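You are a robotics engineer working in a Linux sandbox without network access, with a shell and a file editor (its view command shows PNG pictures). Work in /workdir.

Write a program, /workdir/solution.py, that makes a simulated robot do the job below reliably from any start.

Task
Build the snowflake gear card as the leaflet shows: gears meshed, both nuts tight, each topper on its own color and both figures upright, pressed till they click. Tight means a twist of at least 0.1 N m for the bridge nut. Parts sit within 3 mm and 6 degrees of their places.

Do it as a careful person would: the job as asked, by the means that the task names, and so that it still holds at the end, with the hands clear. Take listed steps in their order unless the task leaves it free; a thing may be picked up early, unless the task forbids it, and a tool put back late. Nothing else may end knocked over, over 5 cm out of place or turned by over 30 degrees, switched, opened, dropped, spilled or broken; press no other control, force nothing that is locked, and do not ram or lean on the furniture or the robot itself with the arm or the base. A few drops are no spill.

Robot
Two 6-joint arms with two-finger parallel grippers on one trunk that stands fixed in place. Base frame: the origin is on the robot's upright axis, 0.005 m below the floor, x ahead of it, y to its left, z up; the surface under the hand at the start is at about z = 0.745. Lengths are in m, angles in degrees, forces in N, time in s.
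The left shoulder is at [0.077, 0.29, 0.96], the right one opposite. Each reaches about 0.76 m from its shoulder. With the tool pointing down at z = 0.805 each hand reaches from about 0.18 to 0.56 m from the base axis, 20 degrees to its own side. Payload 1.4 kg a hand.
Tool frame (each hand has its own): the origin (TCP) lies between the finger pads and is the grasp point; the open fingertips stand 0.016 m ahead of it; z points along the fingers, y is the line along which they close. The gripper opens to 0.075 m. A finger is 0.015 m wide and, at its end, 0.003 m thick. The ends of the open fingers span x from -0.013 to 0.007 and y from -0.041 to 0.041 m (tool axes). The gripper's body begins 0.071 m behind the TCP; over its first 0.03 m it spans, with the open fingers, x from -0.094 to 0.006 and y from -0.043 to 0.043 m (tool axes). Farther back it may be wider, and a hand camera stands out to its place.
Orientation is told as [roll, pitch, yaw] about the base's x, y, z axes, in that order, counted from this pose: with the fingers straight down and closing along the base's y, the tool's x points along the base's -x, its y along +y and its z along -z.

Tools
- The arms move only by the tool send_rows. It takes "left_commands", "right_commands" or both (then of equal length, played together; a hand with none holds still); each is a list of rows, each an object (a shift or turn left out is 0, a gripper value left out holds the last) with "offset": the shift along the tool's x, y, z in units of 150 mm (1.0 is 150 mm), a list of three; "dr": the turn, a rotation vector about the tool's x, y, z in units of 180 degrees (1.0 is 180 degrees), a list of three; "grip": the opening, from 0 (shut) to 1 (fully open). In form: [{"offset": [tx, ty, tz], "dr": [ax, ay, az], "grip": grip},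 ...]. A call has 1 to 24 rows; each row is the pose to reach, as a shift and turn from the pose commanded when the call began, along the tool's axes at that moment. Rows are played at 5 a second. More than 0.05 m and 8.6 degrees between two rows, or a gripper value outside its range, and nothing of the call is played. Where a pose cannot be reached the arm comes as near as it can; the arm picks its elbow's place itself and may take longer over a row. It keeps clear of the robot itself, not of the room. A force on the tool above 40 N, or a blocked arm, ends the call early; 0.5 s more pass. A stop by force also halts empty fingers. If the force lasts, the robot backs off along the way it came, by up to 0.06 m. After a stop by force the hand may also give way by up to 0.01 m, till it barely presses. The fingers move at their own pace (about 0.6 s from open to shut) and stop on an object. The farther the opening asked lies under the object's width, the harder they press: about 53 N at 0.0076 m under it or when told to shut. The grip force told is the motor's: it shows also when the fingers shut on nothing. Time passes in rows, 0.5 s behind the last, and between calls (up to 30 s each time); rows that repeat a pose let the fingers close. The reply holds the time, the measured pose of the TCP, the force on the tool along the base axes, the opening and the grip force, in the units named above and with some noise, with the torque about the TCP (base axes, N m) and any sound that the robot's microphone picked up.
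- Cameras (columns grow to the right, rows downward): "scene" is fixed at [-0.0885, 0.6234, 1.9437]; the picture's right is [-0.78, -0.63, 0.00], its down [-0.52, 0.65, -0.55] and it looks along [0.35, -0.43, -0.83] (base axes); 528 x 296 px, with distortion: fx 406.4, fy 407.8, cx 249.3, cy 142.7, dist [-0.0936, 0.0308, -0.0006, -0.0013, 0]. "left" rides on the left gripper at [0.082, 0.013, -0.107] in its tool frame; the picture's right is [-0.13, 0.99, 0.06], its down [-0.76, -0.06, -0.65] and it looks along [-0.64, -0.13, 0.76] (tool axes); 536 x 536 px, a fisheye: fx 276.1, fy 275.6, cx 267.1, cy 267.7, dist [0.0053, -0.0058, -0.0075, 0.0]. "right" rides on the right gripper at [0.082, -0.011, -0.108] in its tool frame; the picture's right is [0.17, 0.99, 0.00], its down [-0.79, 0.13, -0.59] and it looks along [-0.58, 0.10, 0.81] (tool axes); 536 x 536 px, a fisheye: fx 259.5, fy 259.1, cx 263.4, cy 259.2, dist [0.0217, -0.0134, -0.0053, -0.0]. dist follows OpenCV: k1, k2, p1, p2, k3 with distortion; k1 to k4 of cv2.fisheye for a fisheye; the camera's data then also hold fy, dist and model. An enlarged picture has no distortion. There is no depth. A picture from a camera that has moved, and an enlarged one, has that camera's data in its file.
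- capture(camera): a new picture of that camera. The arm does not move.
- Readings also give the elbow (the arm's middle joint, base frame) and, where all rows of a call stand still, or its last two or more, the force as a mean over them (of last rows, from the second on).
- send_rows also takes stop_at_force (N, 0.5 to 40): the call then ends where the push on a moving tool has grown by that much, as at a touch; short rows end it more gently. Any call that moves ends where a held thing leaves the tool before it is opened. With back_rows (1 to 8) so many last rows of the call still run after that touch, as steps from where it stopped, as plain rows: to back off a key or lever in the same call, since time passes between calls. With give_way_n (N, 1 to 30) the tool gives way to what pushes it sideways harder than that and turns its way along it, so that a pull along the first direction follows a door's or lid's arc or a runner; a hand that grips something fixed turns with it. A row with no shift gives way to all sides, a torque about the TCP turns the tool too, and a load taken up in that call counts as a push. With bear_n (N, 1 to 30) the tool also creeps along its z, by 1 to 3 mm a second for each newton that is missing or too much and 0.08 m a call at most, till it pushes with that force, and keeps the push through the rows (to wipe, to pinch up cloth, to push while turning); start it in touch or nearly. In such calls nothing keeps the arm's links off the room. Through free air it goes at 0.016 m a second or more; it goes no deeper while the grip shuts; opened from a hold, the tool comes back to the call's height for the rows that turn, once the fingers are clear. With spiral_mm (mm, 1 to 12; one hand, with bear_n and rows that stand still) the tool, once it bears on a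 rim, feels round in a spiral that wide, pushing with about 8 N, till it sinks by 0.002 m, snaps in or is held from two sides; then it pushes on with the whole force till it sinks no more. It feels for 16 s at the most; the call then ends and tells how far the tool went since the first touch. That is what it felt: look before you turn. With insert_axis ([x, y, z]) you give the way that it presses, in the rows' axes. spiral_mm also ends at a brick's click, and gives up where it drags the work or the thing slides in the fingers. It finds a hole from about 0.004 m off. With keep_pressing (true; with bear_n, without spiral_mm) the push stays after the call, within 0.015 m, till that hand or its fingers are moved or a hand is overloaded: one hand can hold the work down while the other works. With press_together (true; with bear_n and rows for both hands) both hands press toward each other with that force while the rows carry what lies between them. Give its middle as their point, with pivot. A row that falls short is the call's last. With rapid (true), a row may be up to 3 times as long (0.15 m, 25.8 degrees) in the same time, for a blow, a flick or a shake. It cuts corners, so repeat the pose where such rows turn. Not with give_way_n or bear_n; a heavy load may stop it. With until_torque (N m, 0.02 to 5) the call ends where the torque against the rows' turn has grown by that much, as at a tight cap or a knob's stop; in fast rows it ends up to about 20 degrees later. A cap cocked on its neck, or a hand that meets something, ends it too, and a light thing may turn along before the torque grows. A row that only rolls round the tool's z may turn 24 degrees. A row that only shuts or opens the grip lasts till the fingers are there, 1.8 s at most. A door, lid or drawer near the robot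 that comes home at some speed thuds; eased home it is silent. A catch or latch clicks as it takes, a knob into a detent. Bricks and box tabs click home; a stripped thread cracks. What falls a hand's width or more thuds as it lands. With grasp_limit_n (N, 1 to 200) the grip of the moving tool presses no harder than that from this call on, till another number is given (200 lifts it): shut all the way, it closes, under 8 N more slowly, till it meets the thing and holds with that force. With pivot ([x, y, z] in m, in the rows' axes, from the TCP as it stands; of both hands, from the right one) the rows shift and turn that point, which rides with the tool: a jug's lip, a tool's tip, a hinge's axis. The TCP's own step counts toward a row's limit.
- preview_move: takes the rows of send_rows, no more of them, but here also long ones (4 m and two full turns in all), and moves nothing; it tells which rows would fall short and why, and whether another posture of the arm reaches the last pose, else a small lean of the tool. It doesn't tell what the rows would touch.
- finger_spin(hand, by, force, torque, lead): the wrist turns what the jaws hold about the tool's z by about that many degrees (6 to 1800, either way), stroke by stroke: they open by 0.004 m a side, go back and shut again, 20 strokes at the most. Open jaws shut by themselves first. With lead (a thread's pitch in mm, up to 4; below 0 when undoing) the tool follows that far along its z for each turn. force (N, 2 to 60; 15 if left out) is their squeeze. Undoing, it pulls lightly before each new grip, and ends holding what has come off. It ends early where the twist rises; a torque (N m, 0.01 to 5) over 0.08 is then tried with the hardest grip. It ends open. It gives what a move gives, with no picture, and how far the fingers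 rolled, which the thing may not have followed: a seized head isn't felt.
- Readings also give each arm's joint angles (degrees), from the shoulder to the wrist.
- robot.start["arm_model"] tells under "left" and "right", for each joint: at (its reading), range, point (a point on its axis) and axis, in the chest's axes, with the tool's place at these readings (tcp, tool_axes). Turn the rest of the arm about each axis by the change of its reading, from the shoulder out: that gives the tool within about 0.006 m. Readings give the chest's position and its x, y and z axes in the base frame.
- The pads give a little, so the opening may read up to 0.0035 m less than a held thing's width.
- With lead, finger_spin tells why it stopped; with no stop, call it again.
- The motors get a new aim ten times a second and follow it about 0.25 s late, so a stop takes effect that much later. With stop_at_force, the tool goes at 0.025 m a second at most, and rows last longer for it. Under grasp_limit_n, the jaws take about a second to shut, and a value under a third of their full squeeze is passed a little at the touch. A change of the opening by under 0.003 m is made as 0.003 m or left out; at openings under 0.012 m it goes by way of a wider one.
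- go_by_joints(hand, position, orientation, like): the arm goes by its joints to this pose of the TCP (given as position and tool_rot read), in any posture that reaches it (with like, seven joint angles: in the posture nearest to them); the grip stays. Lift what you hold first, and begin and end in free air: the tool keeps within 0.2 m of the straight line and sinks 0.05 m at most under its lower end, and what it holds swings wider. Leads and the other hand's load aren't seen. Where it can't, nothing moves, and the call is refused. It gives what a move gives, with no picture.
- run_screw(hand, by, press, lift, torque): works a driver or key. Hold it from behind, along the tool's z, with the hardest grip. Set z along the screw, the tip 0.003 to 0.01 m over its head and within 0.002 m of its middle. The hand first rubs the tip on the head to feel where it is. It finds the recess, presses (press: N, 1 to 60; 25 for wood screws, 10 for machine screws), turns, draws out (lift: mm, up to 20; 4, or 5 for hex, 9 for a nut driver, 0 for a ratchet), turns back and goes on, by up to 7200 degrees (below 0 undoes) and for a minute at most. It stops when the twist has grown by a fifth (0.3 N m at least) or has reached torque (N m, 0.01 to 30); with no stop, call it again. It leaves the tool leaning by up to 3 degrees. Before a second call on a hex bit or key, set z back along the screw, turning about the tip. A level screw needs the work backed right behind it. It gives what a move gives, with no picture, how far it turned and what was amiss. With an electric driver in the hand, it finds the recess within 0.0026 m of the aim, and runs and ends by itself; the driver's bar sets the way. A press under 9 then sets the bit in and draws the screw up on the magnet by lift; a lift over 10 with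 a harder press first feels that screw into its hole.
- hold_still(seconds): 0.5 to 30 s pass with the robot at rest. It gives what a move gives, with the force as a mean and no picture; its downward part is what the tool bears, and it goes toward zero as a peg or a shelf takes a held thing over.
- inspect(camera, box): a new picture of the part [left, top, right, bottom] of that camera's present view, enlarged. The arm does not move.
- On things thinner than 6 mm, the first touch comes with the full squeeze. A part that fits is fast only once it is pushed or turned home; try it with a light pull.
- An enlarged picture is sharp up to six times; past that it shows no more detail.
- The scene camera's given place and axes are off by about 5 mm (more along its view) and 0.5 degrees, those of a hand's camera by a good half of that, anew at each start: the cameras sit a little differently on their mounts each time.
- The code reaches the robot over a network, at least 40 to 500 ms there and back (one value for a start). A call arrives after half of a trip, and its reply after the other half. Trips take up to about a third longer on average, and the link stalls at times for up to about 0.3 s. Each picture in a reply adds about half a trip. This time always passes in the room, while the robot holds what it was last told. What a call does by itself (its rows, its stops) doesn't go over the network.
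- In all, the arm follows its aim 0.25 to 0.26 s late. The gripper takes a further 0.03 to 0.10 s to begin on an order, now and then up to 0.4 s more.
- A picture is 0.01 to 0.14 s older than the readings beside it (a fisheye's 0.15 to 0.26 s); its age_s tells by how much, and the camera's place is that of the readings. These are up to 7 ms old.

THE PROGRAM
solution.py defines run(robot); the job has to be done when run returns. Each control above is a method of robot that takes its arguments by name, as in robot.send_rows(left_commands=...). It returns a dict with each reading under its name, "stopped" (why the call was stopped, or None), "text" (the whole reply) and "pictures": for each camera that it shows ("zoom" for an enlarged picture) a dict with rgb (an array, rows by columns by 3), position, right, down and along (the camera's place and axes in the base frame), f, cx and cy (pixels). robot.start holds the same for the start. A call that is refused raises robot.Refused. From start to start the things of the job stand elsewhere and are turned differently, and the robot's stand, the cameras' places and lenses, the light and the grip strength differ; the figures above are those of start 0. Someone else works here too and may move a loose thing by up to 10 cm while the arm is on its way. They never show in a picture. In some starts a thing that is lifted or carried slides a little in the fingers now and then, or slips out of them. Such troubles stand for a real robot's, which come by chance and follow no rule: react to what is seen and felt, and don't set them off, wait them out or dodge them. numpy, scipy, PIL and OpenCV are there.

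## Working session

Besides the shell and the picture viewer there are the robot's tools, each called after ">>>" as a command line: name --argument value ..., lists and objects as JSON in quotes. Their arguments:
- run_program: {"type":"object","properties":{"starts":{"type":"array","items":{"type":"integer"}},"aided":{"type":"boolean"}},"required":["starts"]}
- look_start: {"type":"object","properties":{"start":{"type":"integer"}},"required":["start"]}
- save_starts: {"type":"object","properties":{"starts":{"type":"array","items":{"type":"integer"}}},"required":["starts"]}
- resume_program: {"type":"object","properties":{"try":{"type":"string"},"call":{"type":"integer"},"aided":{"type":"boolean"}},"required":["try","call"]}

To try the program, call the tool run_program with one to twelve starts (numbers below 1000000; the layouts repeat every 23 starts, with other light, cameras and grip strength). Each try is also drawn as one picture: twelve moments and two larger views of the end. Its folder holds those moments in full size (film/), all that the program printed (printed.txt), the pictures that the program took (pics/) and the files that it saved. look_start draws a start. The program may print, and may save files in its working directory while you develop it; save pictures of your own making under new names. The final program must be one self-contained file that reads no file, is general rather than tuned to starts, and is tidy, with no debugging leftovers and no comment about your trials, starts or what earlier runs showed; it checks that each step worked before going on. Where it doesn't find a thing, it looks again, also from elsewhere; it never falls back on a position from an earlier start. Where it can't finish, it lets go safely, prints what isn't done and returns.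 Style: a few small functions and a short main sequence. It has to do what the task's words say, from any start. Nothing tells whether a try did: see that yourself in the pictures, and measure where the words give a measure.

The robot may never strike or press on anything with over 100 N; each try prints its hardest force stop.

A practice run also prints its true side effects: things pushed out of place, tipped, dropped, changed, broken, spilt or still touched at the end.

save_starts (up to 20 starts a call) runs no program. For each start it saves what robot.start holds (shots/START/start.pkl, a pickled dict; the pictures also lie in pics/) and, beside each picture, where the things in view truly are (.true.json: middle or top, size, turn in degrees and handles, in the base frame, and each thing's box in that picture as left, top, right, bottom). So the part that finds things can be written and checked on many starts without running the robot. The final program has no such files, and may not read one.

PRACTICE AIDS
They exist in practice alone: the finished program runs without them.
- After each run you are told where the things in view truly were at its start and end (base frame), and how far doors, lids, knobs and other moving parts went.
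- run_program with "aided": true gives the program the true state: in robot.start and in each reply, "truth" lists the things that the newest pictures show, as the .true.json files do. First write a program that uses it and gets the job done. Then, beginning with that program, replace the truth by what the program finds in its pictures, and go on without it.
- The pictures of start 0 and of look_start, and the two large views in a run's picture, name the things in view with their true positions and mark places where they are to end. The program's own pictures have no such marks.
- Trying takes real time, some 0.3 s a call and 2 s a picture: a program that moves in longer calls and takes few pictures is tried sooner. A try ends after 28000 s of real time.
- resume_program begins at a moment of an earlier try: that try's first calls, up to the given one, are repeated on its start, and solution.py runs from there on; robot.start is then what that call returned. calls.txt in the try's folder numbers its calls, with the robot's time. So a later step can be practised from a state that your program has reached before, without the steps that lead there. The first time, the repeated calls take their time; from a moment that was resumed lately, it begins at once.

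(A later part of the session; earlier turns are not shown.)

>>> run_program --starts '[36,37,38,39,40,41,42,43,44,45,46,47]' --aided true

```text
start 36: the program ran to its end; ended at 2662 s after 1407 calls; force stops 0; side effects: none; picture: runs/035_start36/film.png
truly, at the start (base frame, m): red gear middle [0.487, 0.348, 0.745], turned 170.0 degrees; green gear middle [0.349, 0.311, 0.751], turned -67.0 degrees; yellow gear middle [0.496, 0.257, 0.751], turned 177.0 degrees; blue gear middle [0.601, 0.273, 0.751], turned 103.0 degrees; pink gear middle [0.266, 0.231, 0.751], turned 120.0 degrees; teal gear middle [0.47, 0.175, 0.751], turned -175.0 degrees; steel spacer middle [0.398, 0.298, 0.744], turned 11.0 degrees; steel spacer middle [0.287, -0.22, 0.744], turned -141.0 degrees; white bridge strip middle [0.331, -0.054, 0.75], turned -85.0 degrees; red snowflake topper middle [0.274, -0.326, 0.75], turned 16.0 degrees; green snowflake topper middle [0.56, -0.34, 0.744], turned -10.0 degrees; yellow snowflake topper middle [0.507, -0.341, 0.744], turned 62.0 degrees; blue snowflake topper middle [0.555, -0.252, 0.744], turned 156.0 degrees; pink snowflake topper middle [0.577, -0.137, 0.744], turned 46.0 degrees; teal snowflake topper middle [0.371, -0.311, 0.744], turned -145.0 degrees; bridge nut middle [0.385, -0.381, 0.738], turned 121.0 degrees
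truly, at the end (base frame, m): red gear middle [0.509, 0.074, 0.757], turned 107.0 degrees; green gear middle [0.492, 0.038, 0.757], turned -69.0 degrees; blue gear middle [0.493, -0.037, 0.757], turned 50.0 degrees; teal gear middle [0.493, -0.111, 0.757], turned 150.0 degrees; steel spacer middle [0.502, -0.155, 0.751], turned 148.0 degrees; white bridge strip middle [0.501, -0.019, 0.759], turned -90.0 degrees; red snowflake topper middle [0.349, -0.193, 0.752], turned -161.0 degrees; green snowflake topper middle [0.492, 0.038, 0.771], turned 10.0 degrees; yellow snowflake topper middle [0.51, 0.002, 0.771], turned 60.0 degrees; blue snowflake topper middle [0.493, -0.037, 0.771], turned 125.0 degrees; pink snowflake topper middle [0.51, -0.076, 0.771], turned 70.0 degrees; teal snowflake topper middle [0.477, -0.213, 0.744], turned 132.0 degrees; bridge nut middle [0.502, -0.154, 0.773], turned 73.0 degrees; bridge nut middle [0.5, 0.115, 0.773], turned -50.0 degrees; gingerbread figure middle [0.43, 0.07, 0.75], turned -89.0 degrees; cocoa mug figure middle [0.343, 0.071, 0.752], turned 14.0 degrees
given up the part is not where it was
given up the topper is nowhere to be seen
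given up the mug is nowhere to be seen
The card is built.

start 37: the program ran to its end; ended at 3545 s after 1955 calls; force stops 0; side effects: none; picture: runs/035_start37/film.png
truly, at the start (base frame, m): red gear middle [0.39, 0.48, 0.754], turned -20.0 degrees; green gear middle [0.299, 0.45, 0.754], turned 175.0 degrees; yellow gear middle [0.547, 0.288, 0.754], turned 28.0 degrees; blue gear middle [0.465, 0.462, 0.754], turned 73.0 degrees; pink gear middle [0.242, 0.173, 0.754], turned 170.0 degrees; teal gear middle [0.406, 0.387, 0.754], turned -23.0 degrees; steel spacer middle [0.365, 0.077, 0.748], turned -66.0 degrees; steel spacer middle [0.342, 0.182, 0.748], turned 20.0 degrees; white bridge strip middle [0.294, -0.16, 0.744], turned -102.0 degrees; red snowflake topper middle [0.258, 0.063, 0.753], turned 125.0 degrees; green snowflake topper middle [0.536, 0.183, 0.748], turned -38.0 degrees; yellow snowflake topper middle [0.517, -0.058, 0.748], turned -124.0 degrees; blue snowflake topper middle [0.55, -0.175, 0.748], turned -131.0 degrees; pink snowflake topper middle [0.384, -0.205, 0.748], turned 165.0 degrees; teal snowflake topper middle [0.558, 0.037, 0.748], turned -107.0 degrees; bridge nut middle [0.239, 0.097, 0.748], turned -112.0 degrees
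truly, at the end (base frame, m): red gear middle [0.463, 0.233, 0.76], turned -83.0 degrees; green gear middle [0.452, 0.2, 0.76], turned 88.0 degrees; yellow gear middle [0.471, 0.169, 0.76], turned -128.0 degrees; blue gear middle [0.46, 0.133, 0.76], turned -144.0 degrees; pink gear middle [0.48, 0.1, 0.76], turned -164.0 degrees; teal gear middle [0.468, 0.066, 0.76], turned -134.0 degrees; steel spacer middle [0.481, 0.028, 0.754], turned 165.0 degrees; white bridge strip middle [0.466, 0.149, 0.762], turned -83.0 degrees; red snowflake topper middle [0.463, 0.234, 0.778], turned -148.0 degrees; green snowflake topper middle [0.546, 0.224, 0.748], turned 11.0 degrees; yellow snowflake topper middle [0.471, 0.169, 0.773], turned -118.0 degrees; blue snowflake topper middle [0.46, 0.133, 0.773], turned -158.0 degrees; pink snowflake topper middle [0.48, 0.1, 0.773], turned -153.0 degrees; teal snowflake topper middle [0.468, 0.066, 0.773], turned -108.0 degrees; bridge nut middle [0.423, 0.199, 0.759], turned 103.0 degrees; bridge nut middle [0.451, 0.27, 0.775], turned -118.0 degrees
given up the part is not where it was
given up the topper is nowhere to be seen
given up the gingerbread man is nowhere to be seen
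The card is built.

start 38: the program ran to its end; ended at 2643 s after 1466 calls; force stops 0; side effects: none; picture: runs/035_start38/film.png
truly, at the start (base frame, m): red gear middle [0.452, 0.228, 0.765], turned -159.0 degrees; green gear middle [0.476, 0.263, 0.765], turned -39.0 degrees; yellow gear middle [0.564, 0.311, 0.759], turned 13.0 degrees; blue gear middle [0.649, 0.207, 0.765], turned 38.0 degrees; pink gear middle [0.643, 0.005, 0.765], turned -147.0 degrees; teal gear middle [0.398, 0.194, 0.765], turned 65.0 degrees; steel spacer middle [0.628, 0.308, 0.753], turned 125.0 degrees; steel spacer middle [0.354, -0.273, 0.759], turned -102.0 degrees; white bridge strip middle [0.384, 0.005, 0.762], turned 83.0 degrees; red snowflake topper middle [0.36, -0.207, 0.764], turned 173.0 degrees; green snowflake topper middle [0.621, -0.146, 0.758], turned -120.0 degrees; yellow snowflake topper middle [0.612, -0.275, 0.758], turned -132.0 degrees; blue snowflake topper middle [0.344, -0.357, 0.758], turned -109.0 degrees; pink snowflake topper middle [0.633, -0.063, 0.758], turned -48.0 degrees; teal snowflake topper middle [0.556, -0.357, 0.758], turned 86.0 degrees; bridge nut middle [0.475, -0.312, 0.759], turned 11.0 degrees
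truly, at the end (base frame, m): green gear middle [0.556, -0.003, 0.771], turned -116.0 degrees; blue gear middle [0.551, -0.072, 0.771], turned 5.0 degrees; pink gear middle [0.563, -0.11, 0.771], turned 101.0 degrees; teal gear middle [0.545, -0.141, 0.771], turned 25.0 degrees; white bridge strip middle [0.56, -0.057, 0.772], turned -94.0 degrees; red snowflake topper middle [0.574, 0.028, 0.789], turned -174.0 degrees; green snowflake topper middle [0.593, -0.132, 0.764], turned -117.0 degrees; yellow snowflake topper middle [0.569, -0.038, 0.783], turned -95.0 degrees; blue snowflake topper middle [0.551, -0.072, 0.783], turned -59.0 degrees; pink snowflake topper middle [0.563, -0.11, 0.783], turned -70.0 degrees; teal snowflake topper middle [0.517, -0.295, 0.758], turned 46.0 degrees; bridge nut middle [0.55, -0.182, 0.785], turned -56.0 degrees; bridge nut middle [0.569, 0.068, 0.785], turned 7.0 degrees; gingerbread figure middle [0.501, 0.031, 0.764], turned -94.0 degrees; cocoa mug figure middle [0.488, -0.136, 0.764], turned -95.0 degrees
given up the topper is nowhere to be seen
given up the topper is nowhere to be seen
The card is built.

start 39: the program ran to its end; ended at 2617 s after 1464 calls; force stops 0; side effects: none; picture: runs/035_start39/film.png
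truly, at the start (base frame, m): red gear middle [0.313, 0.264, 0.746], turned 25.0 degrees; green gear middle [0.416, 0.19, 0.749], turned -41.0 degrees; yellow gear middle [0.526, 0.337, 0.743], turned 19.0 degrees; blue gear middle [0.664, 0.312, 0.746], turned 17.0 degrees; pink gear middle [0.606, 0.15, 0.749], turned 68.0 degrees; teal gear middle [0.425, 0.258, 0.749], turned -29.0 degrees; steel spacer middle [0.349, 0.295, 0.743], turned -1.0 degrees; steel spacer middle [0.514, -0.237, 0.743], turned 78.0 degrees; white bridge strip middle [0.387, -0.031, 0.748], turned 91.0 degrees; red snowflake topper middle [0.338, -0.245, 0.748], turned -16.0 degrees; green snowflake topper middle [0.573, -0.338, 0.742], turned -103.0 degrees; yellow snowflake topper middle [0.623, -0.167, 0.742], turned 42.0 degrees; blue snowflake topper middle [0.655, -0.331, 0.742], turned 97.0 degrees; pink snowflake topper middle [0.328, -0.207, 0.737], turned 75.0 degrees; teal snowflake topper middle [0.718, -0.268, 0.737], turned 87.0 degrees; bridge nut middle [0.434, 0.012, 0.743], turned 178.0 degrees
truly, at the end (base frame, m): red gear middle [0.565, 0.051, 0.754], turned 74.0 degrees; green gear middle [0.55, 0.019, 0.754], turned -46.0 degrees; blue gear middle [0.551, -0.046, 0.754], turned -6.0 degrees; teal gear middle [0.551, -0.112, 0.754], turned -113.0 degrees; white bridge strip middle [0.558, -0.031, 0.756], turned -90.0 degrees; red snowflake topper middle [0.557, -0.028, 0.781], turned -16.0 degrees; green snowflake topper middle [0.55, 0.019, 0.766], turned -84.0 degrees; yellow snowflake topper middle [0.565, -0.013, 0.766], turned 75.0 degrees; blue snowflake topper middle [0.551, -0.046, 0.766], turned 120.0 degrees; pink snowflake topper middle [0.566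, -0.081, 0.766], turned 40.0 degrees; teal snowflake topper middle [0.551, -0.112, 0.766], turned 116.0 degrees; bridge nut middle [0.557, 0.087, 0.768], turned 120.0 degrees; bridge nut middle [0.559, -0.151, 0.768], turned -65.0 degrees; gingerbread figure middle [0.495, 0.047, 0.748], turned -89.0 degrees; cocoa mug figure middle [0.497, -0.112, 0.748], turned -90.0 degrees
given up the topper is nowhere to be seen
The card is built.

start 40: the program ran to its end; ended at 2331 s after 1357 calls; force stops 0; side effects: none; picture: runs/035_start40/film.png
truly, at the start (base frame, m): red gear middle [0.619, 0.291, 0.752], turned 162.0 degrees; green gear middle [0.609, 0.063, 0.752], turned 6.0 degrees; yellow gear middle [0.341, 0.208, 0.752], turned 161.0 degrees; blue gear middle [0.475, 0.125, 0.752], turned 174.0 degrees; pink gear middle [0.588, 0.225, 0.752], turned -77.0 degrees; teal gear middle [0.343, 0.1, 0.752], turned -33.0 degrees; steel spacer middle [0.274, -0.037, 0.74], turned 106.0 degrees; steel spacer middle [0.475, -0.406, 0.746], turned -119.0 degrees; white bridge strip middle [0.322, -0.324, 0.748], turned -100.0 degrees; red snowflake topper middle [0.331, -0.052, 0.751], turned 152.0 degrees; green snowflake topper middle [0.497, -0.319, 0.746], turned 49.0 degrees; yellow snowflake topper middle [0.635, -0.385, 0.74], turned -6.0 degrees; blue snowflake topper middle [0.418, -0.389, 0.746], turned 7.0 degrees; pink snowflake topper middle [0.542, -0.308, 0.746], turned 130.0 degrees; teal snowflake topper middle [0.593, -0.288, 0.746], turned 2.0 degrees; bridge nut middle [0.402, 0.026, 0.746], turned 137.0 degrees
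truly, at the end (base frame, m): green gear middle [0.513, -0.003, 0.758], turned -8.0 degrees; blue gear middle [0.511, -0.073, 0.758], turned 127.0 degrees; pink gear middle [0.525, -0.111, 0.758], turned -119.0 degrees; teal gear middle [0.508, -0.144, 0.758], turned -69.0 degrees; white bridge strip middle [0.519, -0.057, 0.76], turned -92.0 degrees; red snowflake topper middle [0.53, 0.03, 0.777], turned -52.0 degrees; green snowflake topper middle [0.513, -0.003, 0.771], turned 98.0 degrees; yellow snowflake topper middle [0.528, -0.038, 0.771], turned 33.0 degrees; blue snowflake topper middle [0.511, -0.073, 0.771], turned -2.0 degrees; pink snowflake topper middle [0.526, -0.111, 0.771], turned 118.0 degrees; teal snowflake topper middle [0.508, -0.143, 0.771], turned 83.0 degrees; bridge nut middle [0.328, 0.037, 0.752], turned 170.0 degrees; bridge nut middle [0.524, 0.069, 0.774], turned 45.0 degrees; gingerbread figure middle [0.456, 0.029, 0.752], turned -92.0 degrees; cocoa mug figure middle [0.45, -0.14, 0.752], turned -92.0 degrees; brown project board middle [0.454, -0.058, 0.742], turned -93.0 degrees
given up the part is not where it was
The card is built.

start 41: the program ran to its end; ended at 2648 s after 1197 calls; force stops 0; side effects: none; picture: runs/035_start41/film.png
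truly, at the start (base frame, m): red gear middle [0.315, 0.445, 0.757], turned 156.0 degrees; green gear middle [0.39, 0.462, 0.757], turned -93.0 degrees; yellow gear middle [0.48, 0.335, 0.757], turned -38.0 degrees; blue gear middle [0.546, 0.43, 0.757], turned -83.0 degrees; pink gear middle [0.566, 0.252, 0.757], turned 6.0 degrees; teal gear middle [0.273, 0.373, 0.757], turned 52.0 degrees; steel spacer middle [0.396, 0.378, 0.75], turned 110.0 degrees; steel spacer middle [0.261, -0.235, 0.744], turned 4.0 degrees; white bridge strip middle [0.311, 0.083, 0.755], turned -97.0 degrees; red snowflake topper middle [0.282, -0.162, 0.755], turned -120.0 degrees; green snowflake topper middle [0.566, -0.116, 0.75], turned -170.0 degrees; yellow snowflake topper middle [0.58, -0.142, 0.75], turned -68.0 degrees; blue snowflake topper middle [0.492, -0.191, 0.75], turned -137.0 degrees; pink snowflake topper middle [0.39, -0.189, 0.75], turned -138.0 degrees; teal snowflake topper middle [0.574, 0.068, 0.75], turned -160.0 degrees; bridge nut middle [0.257, -0.031, 0.75], turned -145.0 degrees
truly, at the end (base frame, m): blue gear middle [0.474, 0.118, 0.763], turned -109.0 degrees; pink gear middle [0.492, 0.079, 0.763], turned -5.0 degrees; teal gear middle [0.476, 0.043, 0.763], turned -41.0 degrees; steel spacer middle [0.485, 0.0, 0.756], turned -53.0 degrees; white bridge strip middle [0.482, 0.135, 0.765], turned -89.0 degrees; red snowflake topper middle [0.488, 0.228, 0.783], turned -3.0 degrees; green snowflake topper middle [0.472, 0.193, 0.777], turned -169.0 degrees; yellow snowflake topper middle [0.49, 0.157, 0.777], turned 17.0 degrees; blue snowflake topper middle [0.406, -0.112, 0.75], turned -159.0 degrees; pink snowflake topper middle [0.492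, 0.079, 0.777], turned -123.0 degrees; teal snowflake topper middle [0.476, 0.043, 0.777], turned -168.0 degrees; bridge nut middle [0.478, 0.269, 0.781], turned -64.0 degrees; bridge nut middle [0.486, 0.0, 0.781], turned 134.0 degrees; cocoa mug figure middle [0.414, 0.042, 0.756], turned -89.0 degrees; brown project board middle [0.418, 0.133, 0.745], turned -88.0 degrees; snowy back panel middle [0.454, 0.134, 0.762], turned -88.0 degrees
given up the topper is nowhere to be seen
The card is built.

start 42: the program ran to its end; ended at 2974 s after 1397 calls; force stops 0; side effects: none; picture: runs/035_start42/film.png
truly, at the start (base frame, m): red gear middle [0.331, -0.012, 0.75], turned -49.0 degrees; green gear middle [0.507, 0.154, 0.75], turned 128.0 degrees; yellow gear middle [0.551, 0.276, 0.75], turned 59.0 degrees; blue gear middle [0.647, 0.261, 0.75], turned 74.0 degrees; pink gear middle [0.642, -0.014, 0.75], turned -39.0 degrees; teal gear middle [0.346, 0.215, 0.75], turned -78.0 degrees; steel spacer middle [0.441, -0.126, 0.744], turned -104.0 degrees; steel spacer middle [0.339, -0.268, 0.744], turned 160.0 degrees; white bridge strip middle [0.395, -0.067, 0.749], turned 85.0 degrees; red snowflake topper middle [0.335, 0.04, 0.749], turned 114.0 degrees; green snowflake topper middle [0.629, -0.082, 0.744], turned 140.0 degrees; yellow snowflake topper middle [0.643, -0.19, 0.744], turned -107.0 degrees; blue snowflake topper middle [0.54, -0.232, 0.744], turned -93.0 degrees; pink snowflake topper middle [0.625, -0.345, 0.744], turned 145.0 degrees; teal snowflake topper middle [0.612, -0.285, 0.744], turned -74.0 degrees; bridge nut middle [0.442, -0.253, 0.744], turned -18.0 degrees
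truly, at the end (base frame, m): red gear middle [0.568, 0.023, 0.756], turned -27.0 degrees; green gear middle [0.55, -0.008, 0.756], turned 55.0 degrees; yellow gear middle [0.565, -0.043, 0.756], turned 13.0 degrees; blue gear middle [0.548, -0.077, 0.756], turned 47.0 degrees; pink gear middle [0.562, -0.115, 0.756], turned -9.0 degrees; teal gear middle [0.545, -0.146, 0.756], turned -117.0 degrees; steel spacer middle [0.551, -0.187, 0.75], turned -109.0 degrees; white bridge strip middle [0.556, -0.063, 0.758], turned -92.0 degrees; red snowflake topper middle [0.568, 0.024, 0.774], turned 68.0 degrees; green snowflake topper middle [0.55, -0.008, 0.769], turned 152.0 degrees; yellow snowflake topper middle [0.565, -0.043, 0.769], turned -92.0 degrees; blue snowflake topper middle [0.584, -0.154, 0.757], turned 11.0 degrees; pink snowflake topper middle [0.562, -0.115, 0.769], turned -177.0 degrees; teal snowflake topper middle [0.598, -0.185, 0.748], turned -118.0 degrees; bridge nut middle [0.561, 0.062, 0.771], turned 3.0 degrees; bridge nut middle [0.551, -0.187, 0.771], turned -34.0 degrees
given up the topper is nowhere to be seen
given up the topper is nowhere to be seen
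The card is built.

start 43: the program ran to its end; ended at 1360 s after 618 calls; force stops 0; side effects: none; picture: runs/035_start43/film.png
truly, at the start (base frame, m): red gear middle [0.289, 0.225, 0.761], turned 83.0 degrees; green gear middle [0.612, 0.357, 0.764], turned 60.0 degrees; yellow gear middle [0.495, 0.447, 0.764], turned -11.0 degrees; blue gear middle [0.428, 0.343, 0.764], turned -100.0 degrees; pink gear middle [0.63, 0.191, 0.764], turned -22.0 degrees; teal gear middle [0.423, 0.43, 0.764], turned -97.0 degrees; steel spacer middle [0.34, 0.346, 0.758], turned -106.0 degrees; steel spacer middle [0.534, -0.184, 0.758], turned 159.0 degrees; white bridge strip middle [0.403, 0.105, 0.763], turned -90.0 degrees; red snowflake topper middle [0.469, -0.197, 0.763], turned -64.0 degrees; green snowflake topper middle [0.574, -0.215, 0.757], turned -12.0 degrees; yellow snowflake topper middle [0.648, -0.113, 0.757], turned -175.0 degrees; blue snowflake topper middle [0.632, -0.053, 0.757], turned 102.0 degrees; pink snowflake topper middle [0.319, 0.035, 0.757], turned -131.0 degrees; teal snowflake topper middle [0.694, -0.207, 0.752], turned 37.0 degrees; bridge nut middle [0.324, -0.201, 0.758], turned -75.0 degrees
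truly, at the end (base frame, m): red gear middle [0.548, 0.21, 0.771], turned 141.0 degrees; green gear middle [0.533, 0.175, 0.771], turned 39.0 degrees; yellow gear middle [0.551, 0.14, 0.771], turned -72.0 degrees; blue gear middle [0.536, 0.101, 0.771], turned -128.0 degrees; pink gear middle [0.554, 0.063, 0.771], turned -60.0 degrees; teal gear middle [0.538, 0.028, 0.771], turned -161.0 degrees; steel spacer middle [0.538, 0.251, 0.764], turned 155.0 degrees; steel spacer middle [0.561, -0.136, 0.759], turned 101.0 degrees; white bridge strip middle [0.473, 0.296, 0.754], turned 2.0 degrees; red snowflake topper middle [0.469, -0.197, 0.763], turned -64.0 degrees; green snowflake topper middle [0.574, -0.215, 0.757], turned -12.0 degrees; yellow snowflake topper middle [0.648, -0.113, 0.757], turned -175.0 degrees; blue snowflake topper middle [0.632, -0.053, 0.757], turned 102.0 degrees; pink snowflake topper middle [0.319, 0.035, 0.757], turned -131.0 degrees; teal snowflake topper middle [0.694, -0.207, 0.752], turned 37.0 degrees; bridge nut middle [0.324, -0.201, 0.758], turned -75.0 degrees
given up the spacer is nowhere to be seen
Stopped: the spacer is nowhere to be seen. Not done: right spacer, bridge strip, left nut, tightening the left nut, right nut, tightening the right nut, teal topper, pink topper, blue topper, yellow topper, green topper, red topper, gingerbread man, mug.

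start 44: the program ran to its end; ended at 3365 s after 1492 calls; force stops 0; side effects: topper pink is still touched; picture: runs/035_start44/film.png
truly, at the start (base frame, m): red gear middle [0.541, 0.402, 0.756], turned 175.0 degrees; green gear middle [0.524, 0.262, 0.762], turned 87.0 degrees; yellow gear middle [0.619, 0.134, 0.762], turned -158.0 degrees; blue gear middle [0.477, 0.199, 0.762], turned 116.0 degrees; pink gear middle [0.324, 0.22, 0.762], turned 6.0 degrees; teal gear middle [0.319, 0.297, 0.762], turned 38.0 degrees; steel spacer middle [0.304, 0.163, 0.755], turned -37.0 degrees; steel spacer middle [0.431, -0.294, 0.755], turned -179.0 degrees; white bridge strip middle [0.363, 0.0, 0.761], turned 96.0 degrees; red snowflake topper middle [0.375, -0.371, 0.755], turned -33.0 degrees; green snowflake topper middle [0.583, -0.313, 0.755], turned 91.0 degrees; yellow snowflake topper middle [0.584, -0.225, 0.755], turned 172.0 degrees; blue snowflake topper middle [0.498, -0.286, 0.755], turned -174.0 degrees; pink snowflake topper middle [0.624, -0.267, 0.755], turned -126.0 degrees; teal snowflake topper middle [0.611, 0.021, 0.755], turned -97.0 degrees; bridge nut middle [0.418, -0.178, 0.755], turned -176.0 degrees
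truly, at the end (base frame, m): red gear middle [0.527, 0.093, 0.768], turned 96.0 degrees; green gear middle [0.515, 0.059, 0.767], turned 32.0 degrees; yellow gear middle [0.534, 0.026, 0.773], turned 177.0 degrees; blue gear middle [0.522, -0.011, 0.768], turned 74.0 degrees; pink gear middle [0.561, -0.002, 0.768], turned 12.0 degrees; teal gear middle [0.53, -0.08, 0.768], turned 60.0 degrees; white bridge strip middle [0.529, 0.005, 0.769], turned -83.0 degrees; red snowflake topper middle [0.375, -0.371, 0.755], turned -33.0 degrees; green snowflake topper middle [0.583, -0.312, 0.755], turned 91.0 degrees; yellow snowflake topper middle [0.584, -0.225, 0.755], turned 172.0 degrees; blue snowflake topper middle [0.498, -0.285, 0.755], turned -174.0 degrees; pink snowflake topper middle [0.542, -0.047, 0.777], turned -77.0 degrees; teal snowflake topper middle [0.53, -0.08, 0.781], turned -114.0 degrees; bridge nut middle [0.515, 0.13, 0.784], turned -135.0 degrees; bridge nut middle [0.543, -0.119, 0.784], turned -41.0 degrees; gingerbread figure middle [0.352, -0.187, 0.755], turned -108.0 degrees
given up the pink gear is nowhere to be seen
time cap

start 45: the program ran to its end; ended at 3465 s after 1588 calls; force stops 0; side effects: none; picture: runs/035_start45/film.png
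truly, at the start (base frame, m): red gear middle [0.389, 0.241, 0.756], turned -144.0 degrees; green gear middle [0.411, 0.138, 0.756], turned -157.0 degrees; yellow gear middle [0.239, 0.127, 0.756], turned -3.0 degrees; blue gear middle [0.633, 0.183, 0.75], turned 91.0 degrees; pink gear middle [0.532, 0.103, 0.756], turned 130.0 degrees; teal gear middle [0.345, 0.124, 0.756], turned 141.0 degrees; steel spacer middle [0.331, 0.167, 0.749], turned -99.0 degrees; steel spacer middle [0.342, -0.391, 0.749], turned -59.0 degrees; white bridge strip middle [0.258, -0.067, 0.755], turned 87.0 degrees; red snowflake topper middle [0.224, -0.271, 0.755], turned -65.0 degrees; green snowflake topper middle [0.425, -0.41, 0.749], turned 101.0 degrees; yellow snowflake topper middle [0.24, -0.352, 0.749], turned -103.0 degrees; blue snowflake topper middle [0.428, -0.35, 0.749], turned 117.0 degrees; pink snowflake topper middle [0.51, -0.179, 0.749], turned 43.0 degrees; teal snowflake topper middle [0.494, -0.244, 0.749], turned -90.0 degrees; bridge nut middle [0.261, -0.293, 0.749], turned 43.0 degrees
truly, at the end (base frame, m): green gear middle [0.431, -0.016, 0.762], turned -155.0 degrees; yellow gear middle [0.446, -0.051, 0.762], turned 12.0 degrees; blue gear middle [0.428, -0.087, 0.762], turned 48.0 degrees; teal gear middle [0.424, -0.159, 0.762], turned 100.0 degrees; white bridge strip middle [0.436, -0.072, 0.764], turned -92.0 degrees; red snowflake topper middle [0.449, 0.017, 0.781], turned -28.0 degrees; green snowflake topper middle [0.431, -0.016, 0.775], turned 172.0 degrees; yellow snowflake topper middle [0.446, -0.051, 0.775], turned 132.0 degrees; blue snowflake topper middle [0.427, -0.106, 0.779], turned -163.0 degrees; pink snowflake topper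 middle [0.442, -0.126, 0.775], turned -43.0 degrees; teal snowflake topper middle [0.486, -0.182, 0.752], turned -66.0 degrees; bridge nut middle [0.431, -0.201, 0.777], turned 120.0 degrees; bridge nut middle [0.499, -0.008, 0.749], turned -106.0 degrees; gingerbread figure middle [0.373, 0.018, 0.755], turned -92.0 degrees; cocoa mug figure middle [0.365, -0.156, 0.755], turned -93.0 degrees; brown project board middle [0.372, -0.073, 0.745], turned -93.0 degrees
given up the part is not where it was
given up the part is not where it was
given up the topper is nowhere to be seen
The card is built.

start 46: the program ran to its end; ended at 2528 s after 1339 calls; force stops 0; side effects: none; picture: runs/035_start46/film.png
truly, at the start (base frame, m): red gear middle [0.393, 0.148, 0.764], turned 86.0 degrees; green gear middle [0.304, 0.402, 0.764], turned 102.0 degrees; yellow gear middle [0.456, 0.251, 0.764], turned 113.0 degrees; blue gear middle [0.593, 0.381, 0.764], turned 57.0 degrees; pink gear middle [0.535, 0.237, 0.764], turned 17.0 degrees; teal gear middle [0.435, 0.361, 0.764], turned -36.0 degrees; steel spacer middle [0.416, 0.417, 0.751], turned -76.0 degrees; steel spacer middle [0.462, -0.218, 0.757], turned -163.0 degrees; white bridge strip middle [0.342, -0.079, 0.761], turned -84.0 degrees; red snowflake topper middle [0.424, -0.196, 0.763], turned -26.0 degrees; green snowflake topper middle [0.6, 0.055, 0.757], turned -173.0 degrees; yellow snowflake topper middle [0.362, 0.095, 0.757], turned -108.0 degrees; blue snowflake topper middle [0.535, -0.215, 0.757], turned 169.0 degrees; pink snowflake topper middle [0.588, -0.033, 0.757], turned 84.0 degrees; teal snowflake topper middle [0.601, -0.239, 0.757], turned -85.0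 degrees; bridge nut middle [0.416, -0.253, 0.757], turned -5.0 degrees
truly, at the end (base frame, m): green gear middle [0.514, 0.11, 0.77], turned 35.0 degrees; blue gear middle [0.511, 0.036, 0.77], turned 8.0 degrees; teal gear middle [0.508, -0.039, 0.77], turned -69.0 degrees; steel spacer middle [0.515, -0.082, 0.763], turned 148.0 degrees; white bridge strip middle [0.52, 0.051, 0.772], turned -92.0 degrees; red snowflake topper middle [0.532, 0.144, 0.79], turned 68.0 degrees; green snowflake topper middle [0.514, 0.11, 0.784], turned -172.0 degrees; yellow snowflake topper middle [0.529, 0.073, 0.784], turned -32.0 degrees; blue snowflake topper middle [0.511, 0.036, 0.784], turned -167.0 degrees; pink snowflake topper middle [0.526, -0.004, 0.784], turned 137.0 degrees; teal snowflake topper middle [0.508, -0.039, 0.784], turned -72.0 degrees; bridge nut middle [0.515, -0.082, 0.787], turned -164.0 degrees; bridge nut middle [0.377, -0.253, 0.757], turned 56.0 degrees; gingerbread figure middle [0.454, 0.144, 0.763], turned -92.0 degrees; cocoa mug figure middle [0.476, 0.171, 0.763], turned -165.0 degrees
given up the part is not where it was
given up the mug is nowhere to be seen
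The card is built.

start 47: the program ran to its end; ended at 1956 s after 1140 calls; force stops 0; side effects: none; picture: runs/035_start47/film.png
truly, at the start (base frame, m): red gear middle [0.262, 0.05, 0.755], turned 82.0 degrees; green gear middle [0.579, 0.308, 0.755], turned -68.0 degrees; yellow gear middle [0.309, 0.191, 0.755], turned 65.0 degrees; blue gear middle [0.514, 0.27, 0.755], turned 107.0 degrees; pink gear middle [0.58, 0.259, 0.755], turned -64.0 degrees; teal gear middle [0.434, 0.311, 0.755], turned 51.0 degrees; steel spacer middle [0.349, 0.264, 0.749], turned -113.0 degrees; steel spacer middle [0.351, -0.206, 0.749], turned -90.0 degrees; white bridge strip middle [0.259, -0.193, 0.745], turned 92.0 degrees; red snowflake topper middle [0.486, -0.199, 0.754], turned 57.0 degrees; green snowflake topper middle [0.57, -0.128, 0.748], turned -74.0 degrees; yellow snowflake topper middle [0.572, -0.279, 0.748], turned -95.0 degrees; blue snowflake topper middle [0.524, -0.281, 0.748], turned 17.0 degrees; pink snowflake topper middle [0.463, -0.308, 0.748], turned -158.0 degrees; teal snowflake topper middle [0.586, -0.214, 0.748], turned 51.0 degrees; bridge nut middle [0.323, 0.023, 0.749], turned 77.0 degrees
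truly, at the end (base frame, m): green gear middle [0.477, 0.033, 0.76], turned -129.0 degrees; blue gear middle [0.478, -0.034, 0.76], turned 15.0 degrees; pink gear middle [0.494, -0.069, 0.76], turned 130.0 degrees; teal gear middle [0.48, -0.101, 0.76], turned -40.0 degrees; white bridge strip middle [0.485, -0.019, 0.762], turned -89.0 degrees; red snowflake topper middle [0.491, 0.065, 0.778], turned 61.0 degrees; green snowflake topper middle [0.477, 0.033, 0.773], turned -14.0 degrees; yellow snowflake topper middle [0.493, 0.0, 0.773], turned -34.0 degrees; blue snowflake topper middle [0.478, -0.034, 0.773], turned 26.0 degrees; pink snowflake topper middle [0.494, -0.069, 0.773], turned 171.0 degrees; teal snowflake topper middle [0.479, -0.101, 0.773], turned 61.0 degrees; bridge nut middle [0.483, 0.102, 0.775], turned 102.0 degrees; bridge nut middle [0.488, -0.14, 0.775], turned -132.0 degrees; gingerbread figure middle [0.421, 0.06, 0.754], turned -88.0 degrees; cocoa mug figure middle [0.424, -0.101, 0.754], turned -89.0 degrees
The card is built.
```

```bash
cd /workdir; ls; ls runs | tail -40; df -h . | tail -1; cp solution.py /tmp/sol_drop.py; cat solution.py; wc -l src/*
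```

```text
pics
runs
shots
solution.py
src
start0
tools
032_start6
032_start7
032_start8
032_start9
033_start10
033_start11
033_start23
033_start24
033_start25
033_start28
033_start29
033_start3
033_start30
033_start31
033_start32
033_start4
034_start11
034_start13
034_start14
034_start15
034_start16
034_start17
034_start18
034_start19
034_start20
034_start21
034_start22
034_start30
035_start36
035_start37
035_start38
035_start39
035_start40
035_start41
035_start42
035_start43
035_start44
035_start45
035_start46
035_start47
/dev/vda        252G   13G   69G  16% /
import sys; sys.path.insert(0,'/workdir/tools')
from dev import *
def patch(L,R,B):
    rng=np.random.default_rng(R.st); carry=L.Load.carry; done=set(); persist=L.persist
    def drop_carry(load,height):
        key=(load.part.kind.name,load.part.colour,len(B.built))
        if key in done or rng.random()>(.45 if load.part.kind in L.GEARS else .75): done.add(key); return carry(load,height)
        done.add(key); arm=load.arm; play=arm.play
        def bad(aims,opening=None,**o):
            del arm.play; k=int(rng.integers(1,min(len(aims)-1,20))); w=arm.width
            aims=[s for a,b in zip([arm.aim]+aims,aims) for s in arm.divide(a,b,False)][:k+2]; origin=L.inv(arm.chain(arm.aim,False))
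            rows=[{"offset":(s[:3,3]/150).tolist(),"dr":(L.rotvec(s)/np.pi).tolist(),"grip":(w+8)/75*(i>=k-1)} for i,s in enumerate(origin@arm.chain(a,False) for a in aims)]
            r=arm.read(arm.call('send_rows',**{arm.name+'_commands':rows})); arm.partner.read(r); R.log('DROP',key,(L.inv(B.card)@arm.pose@load.held)[:3,3])
            for a in (arm.partner,arm): a.resync(a.q)
            arm.grip(0); raise L.Stopped('dropped')
        arm.play=bad
        try: return carry(load,height)
        finally: arm.__dict__.pop('play',None)
    L.Load.carry=drop_carry
    def P(bench,tries,step,*a):
        try: return persist(bench,tries,(lambda *a:None) if step is L.tighten else step,*a)
        except (L.Trouble,LookupError) as e:
            R.log('GIVEN UP',e); print('given up',e); L.recover(bench)
            if a and a[0] in (L.SPACER,L.STRIP): raise
    L.persist=P
def run(robot): full(robot,patch=patch)
  303 src/a_core.py
  208 src/b_vision.py
  249 src/c_kit.py
   52 src/d_calib.py
  228 src/e_bench.py
  125 src/f_plan.py
  369 src/g_handle.py
   98 src/h_main.py
 1632 total
```

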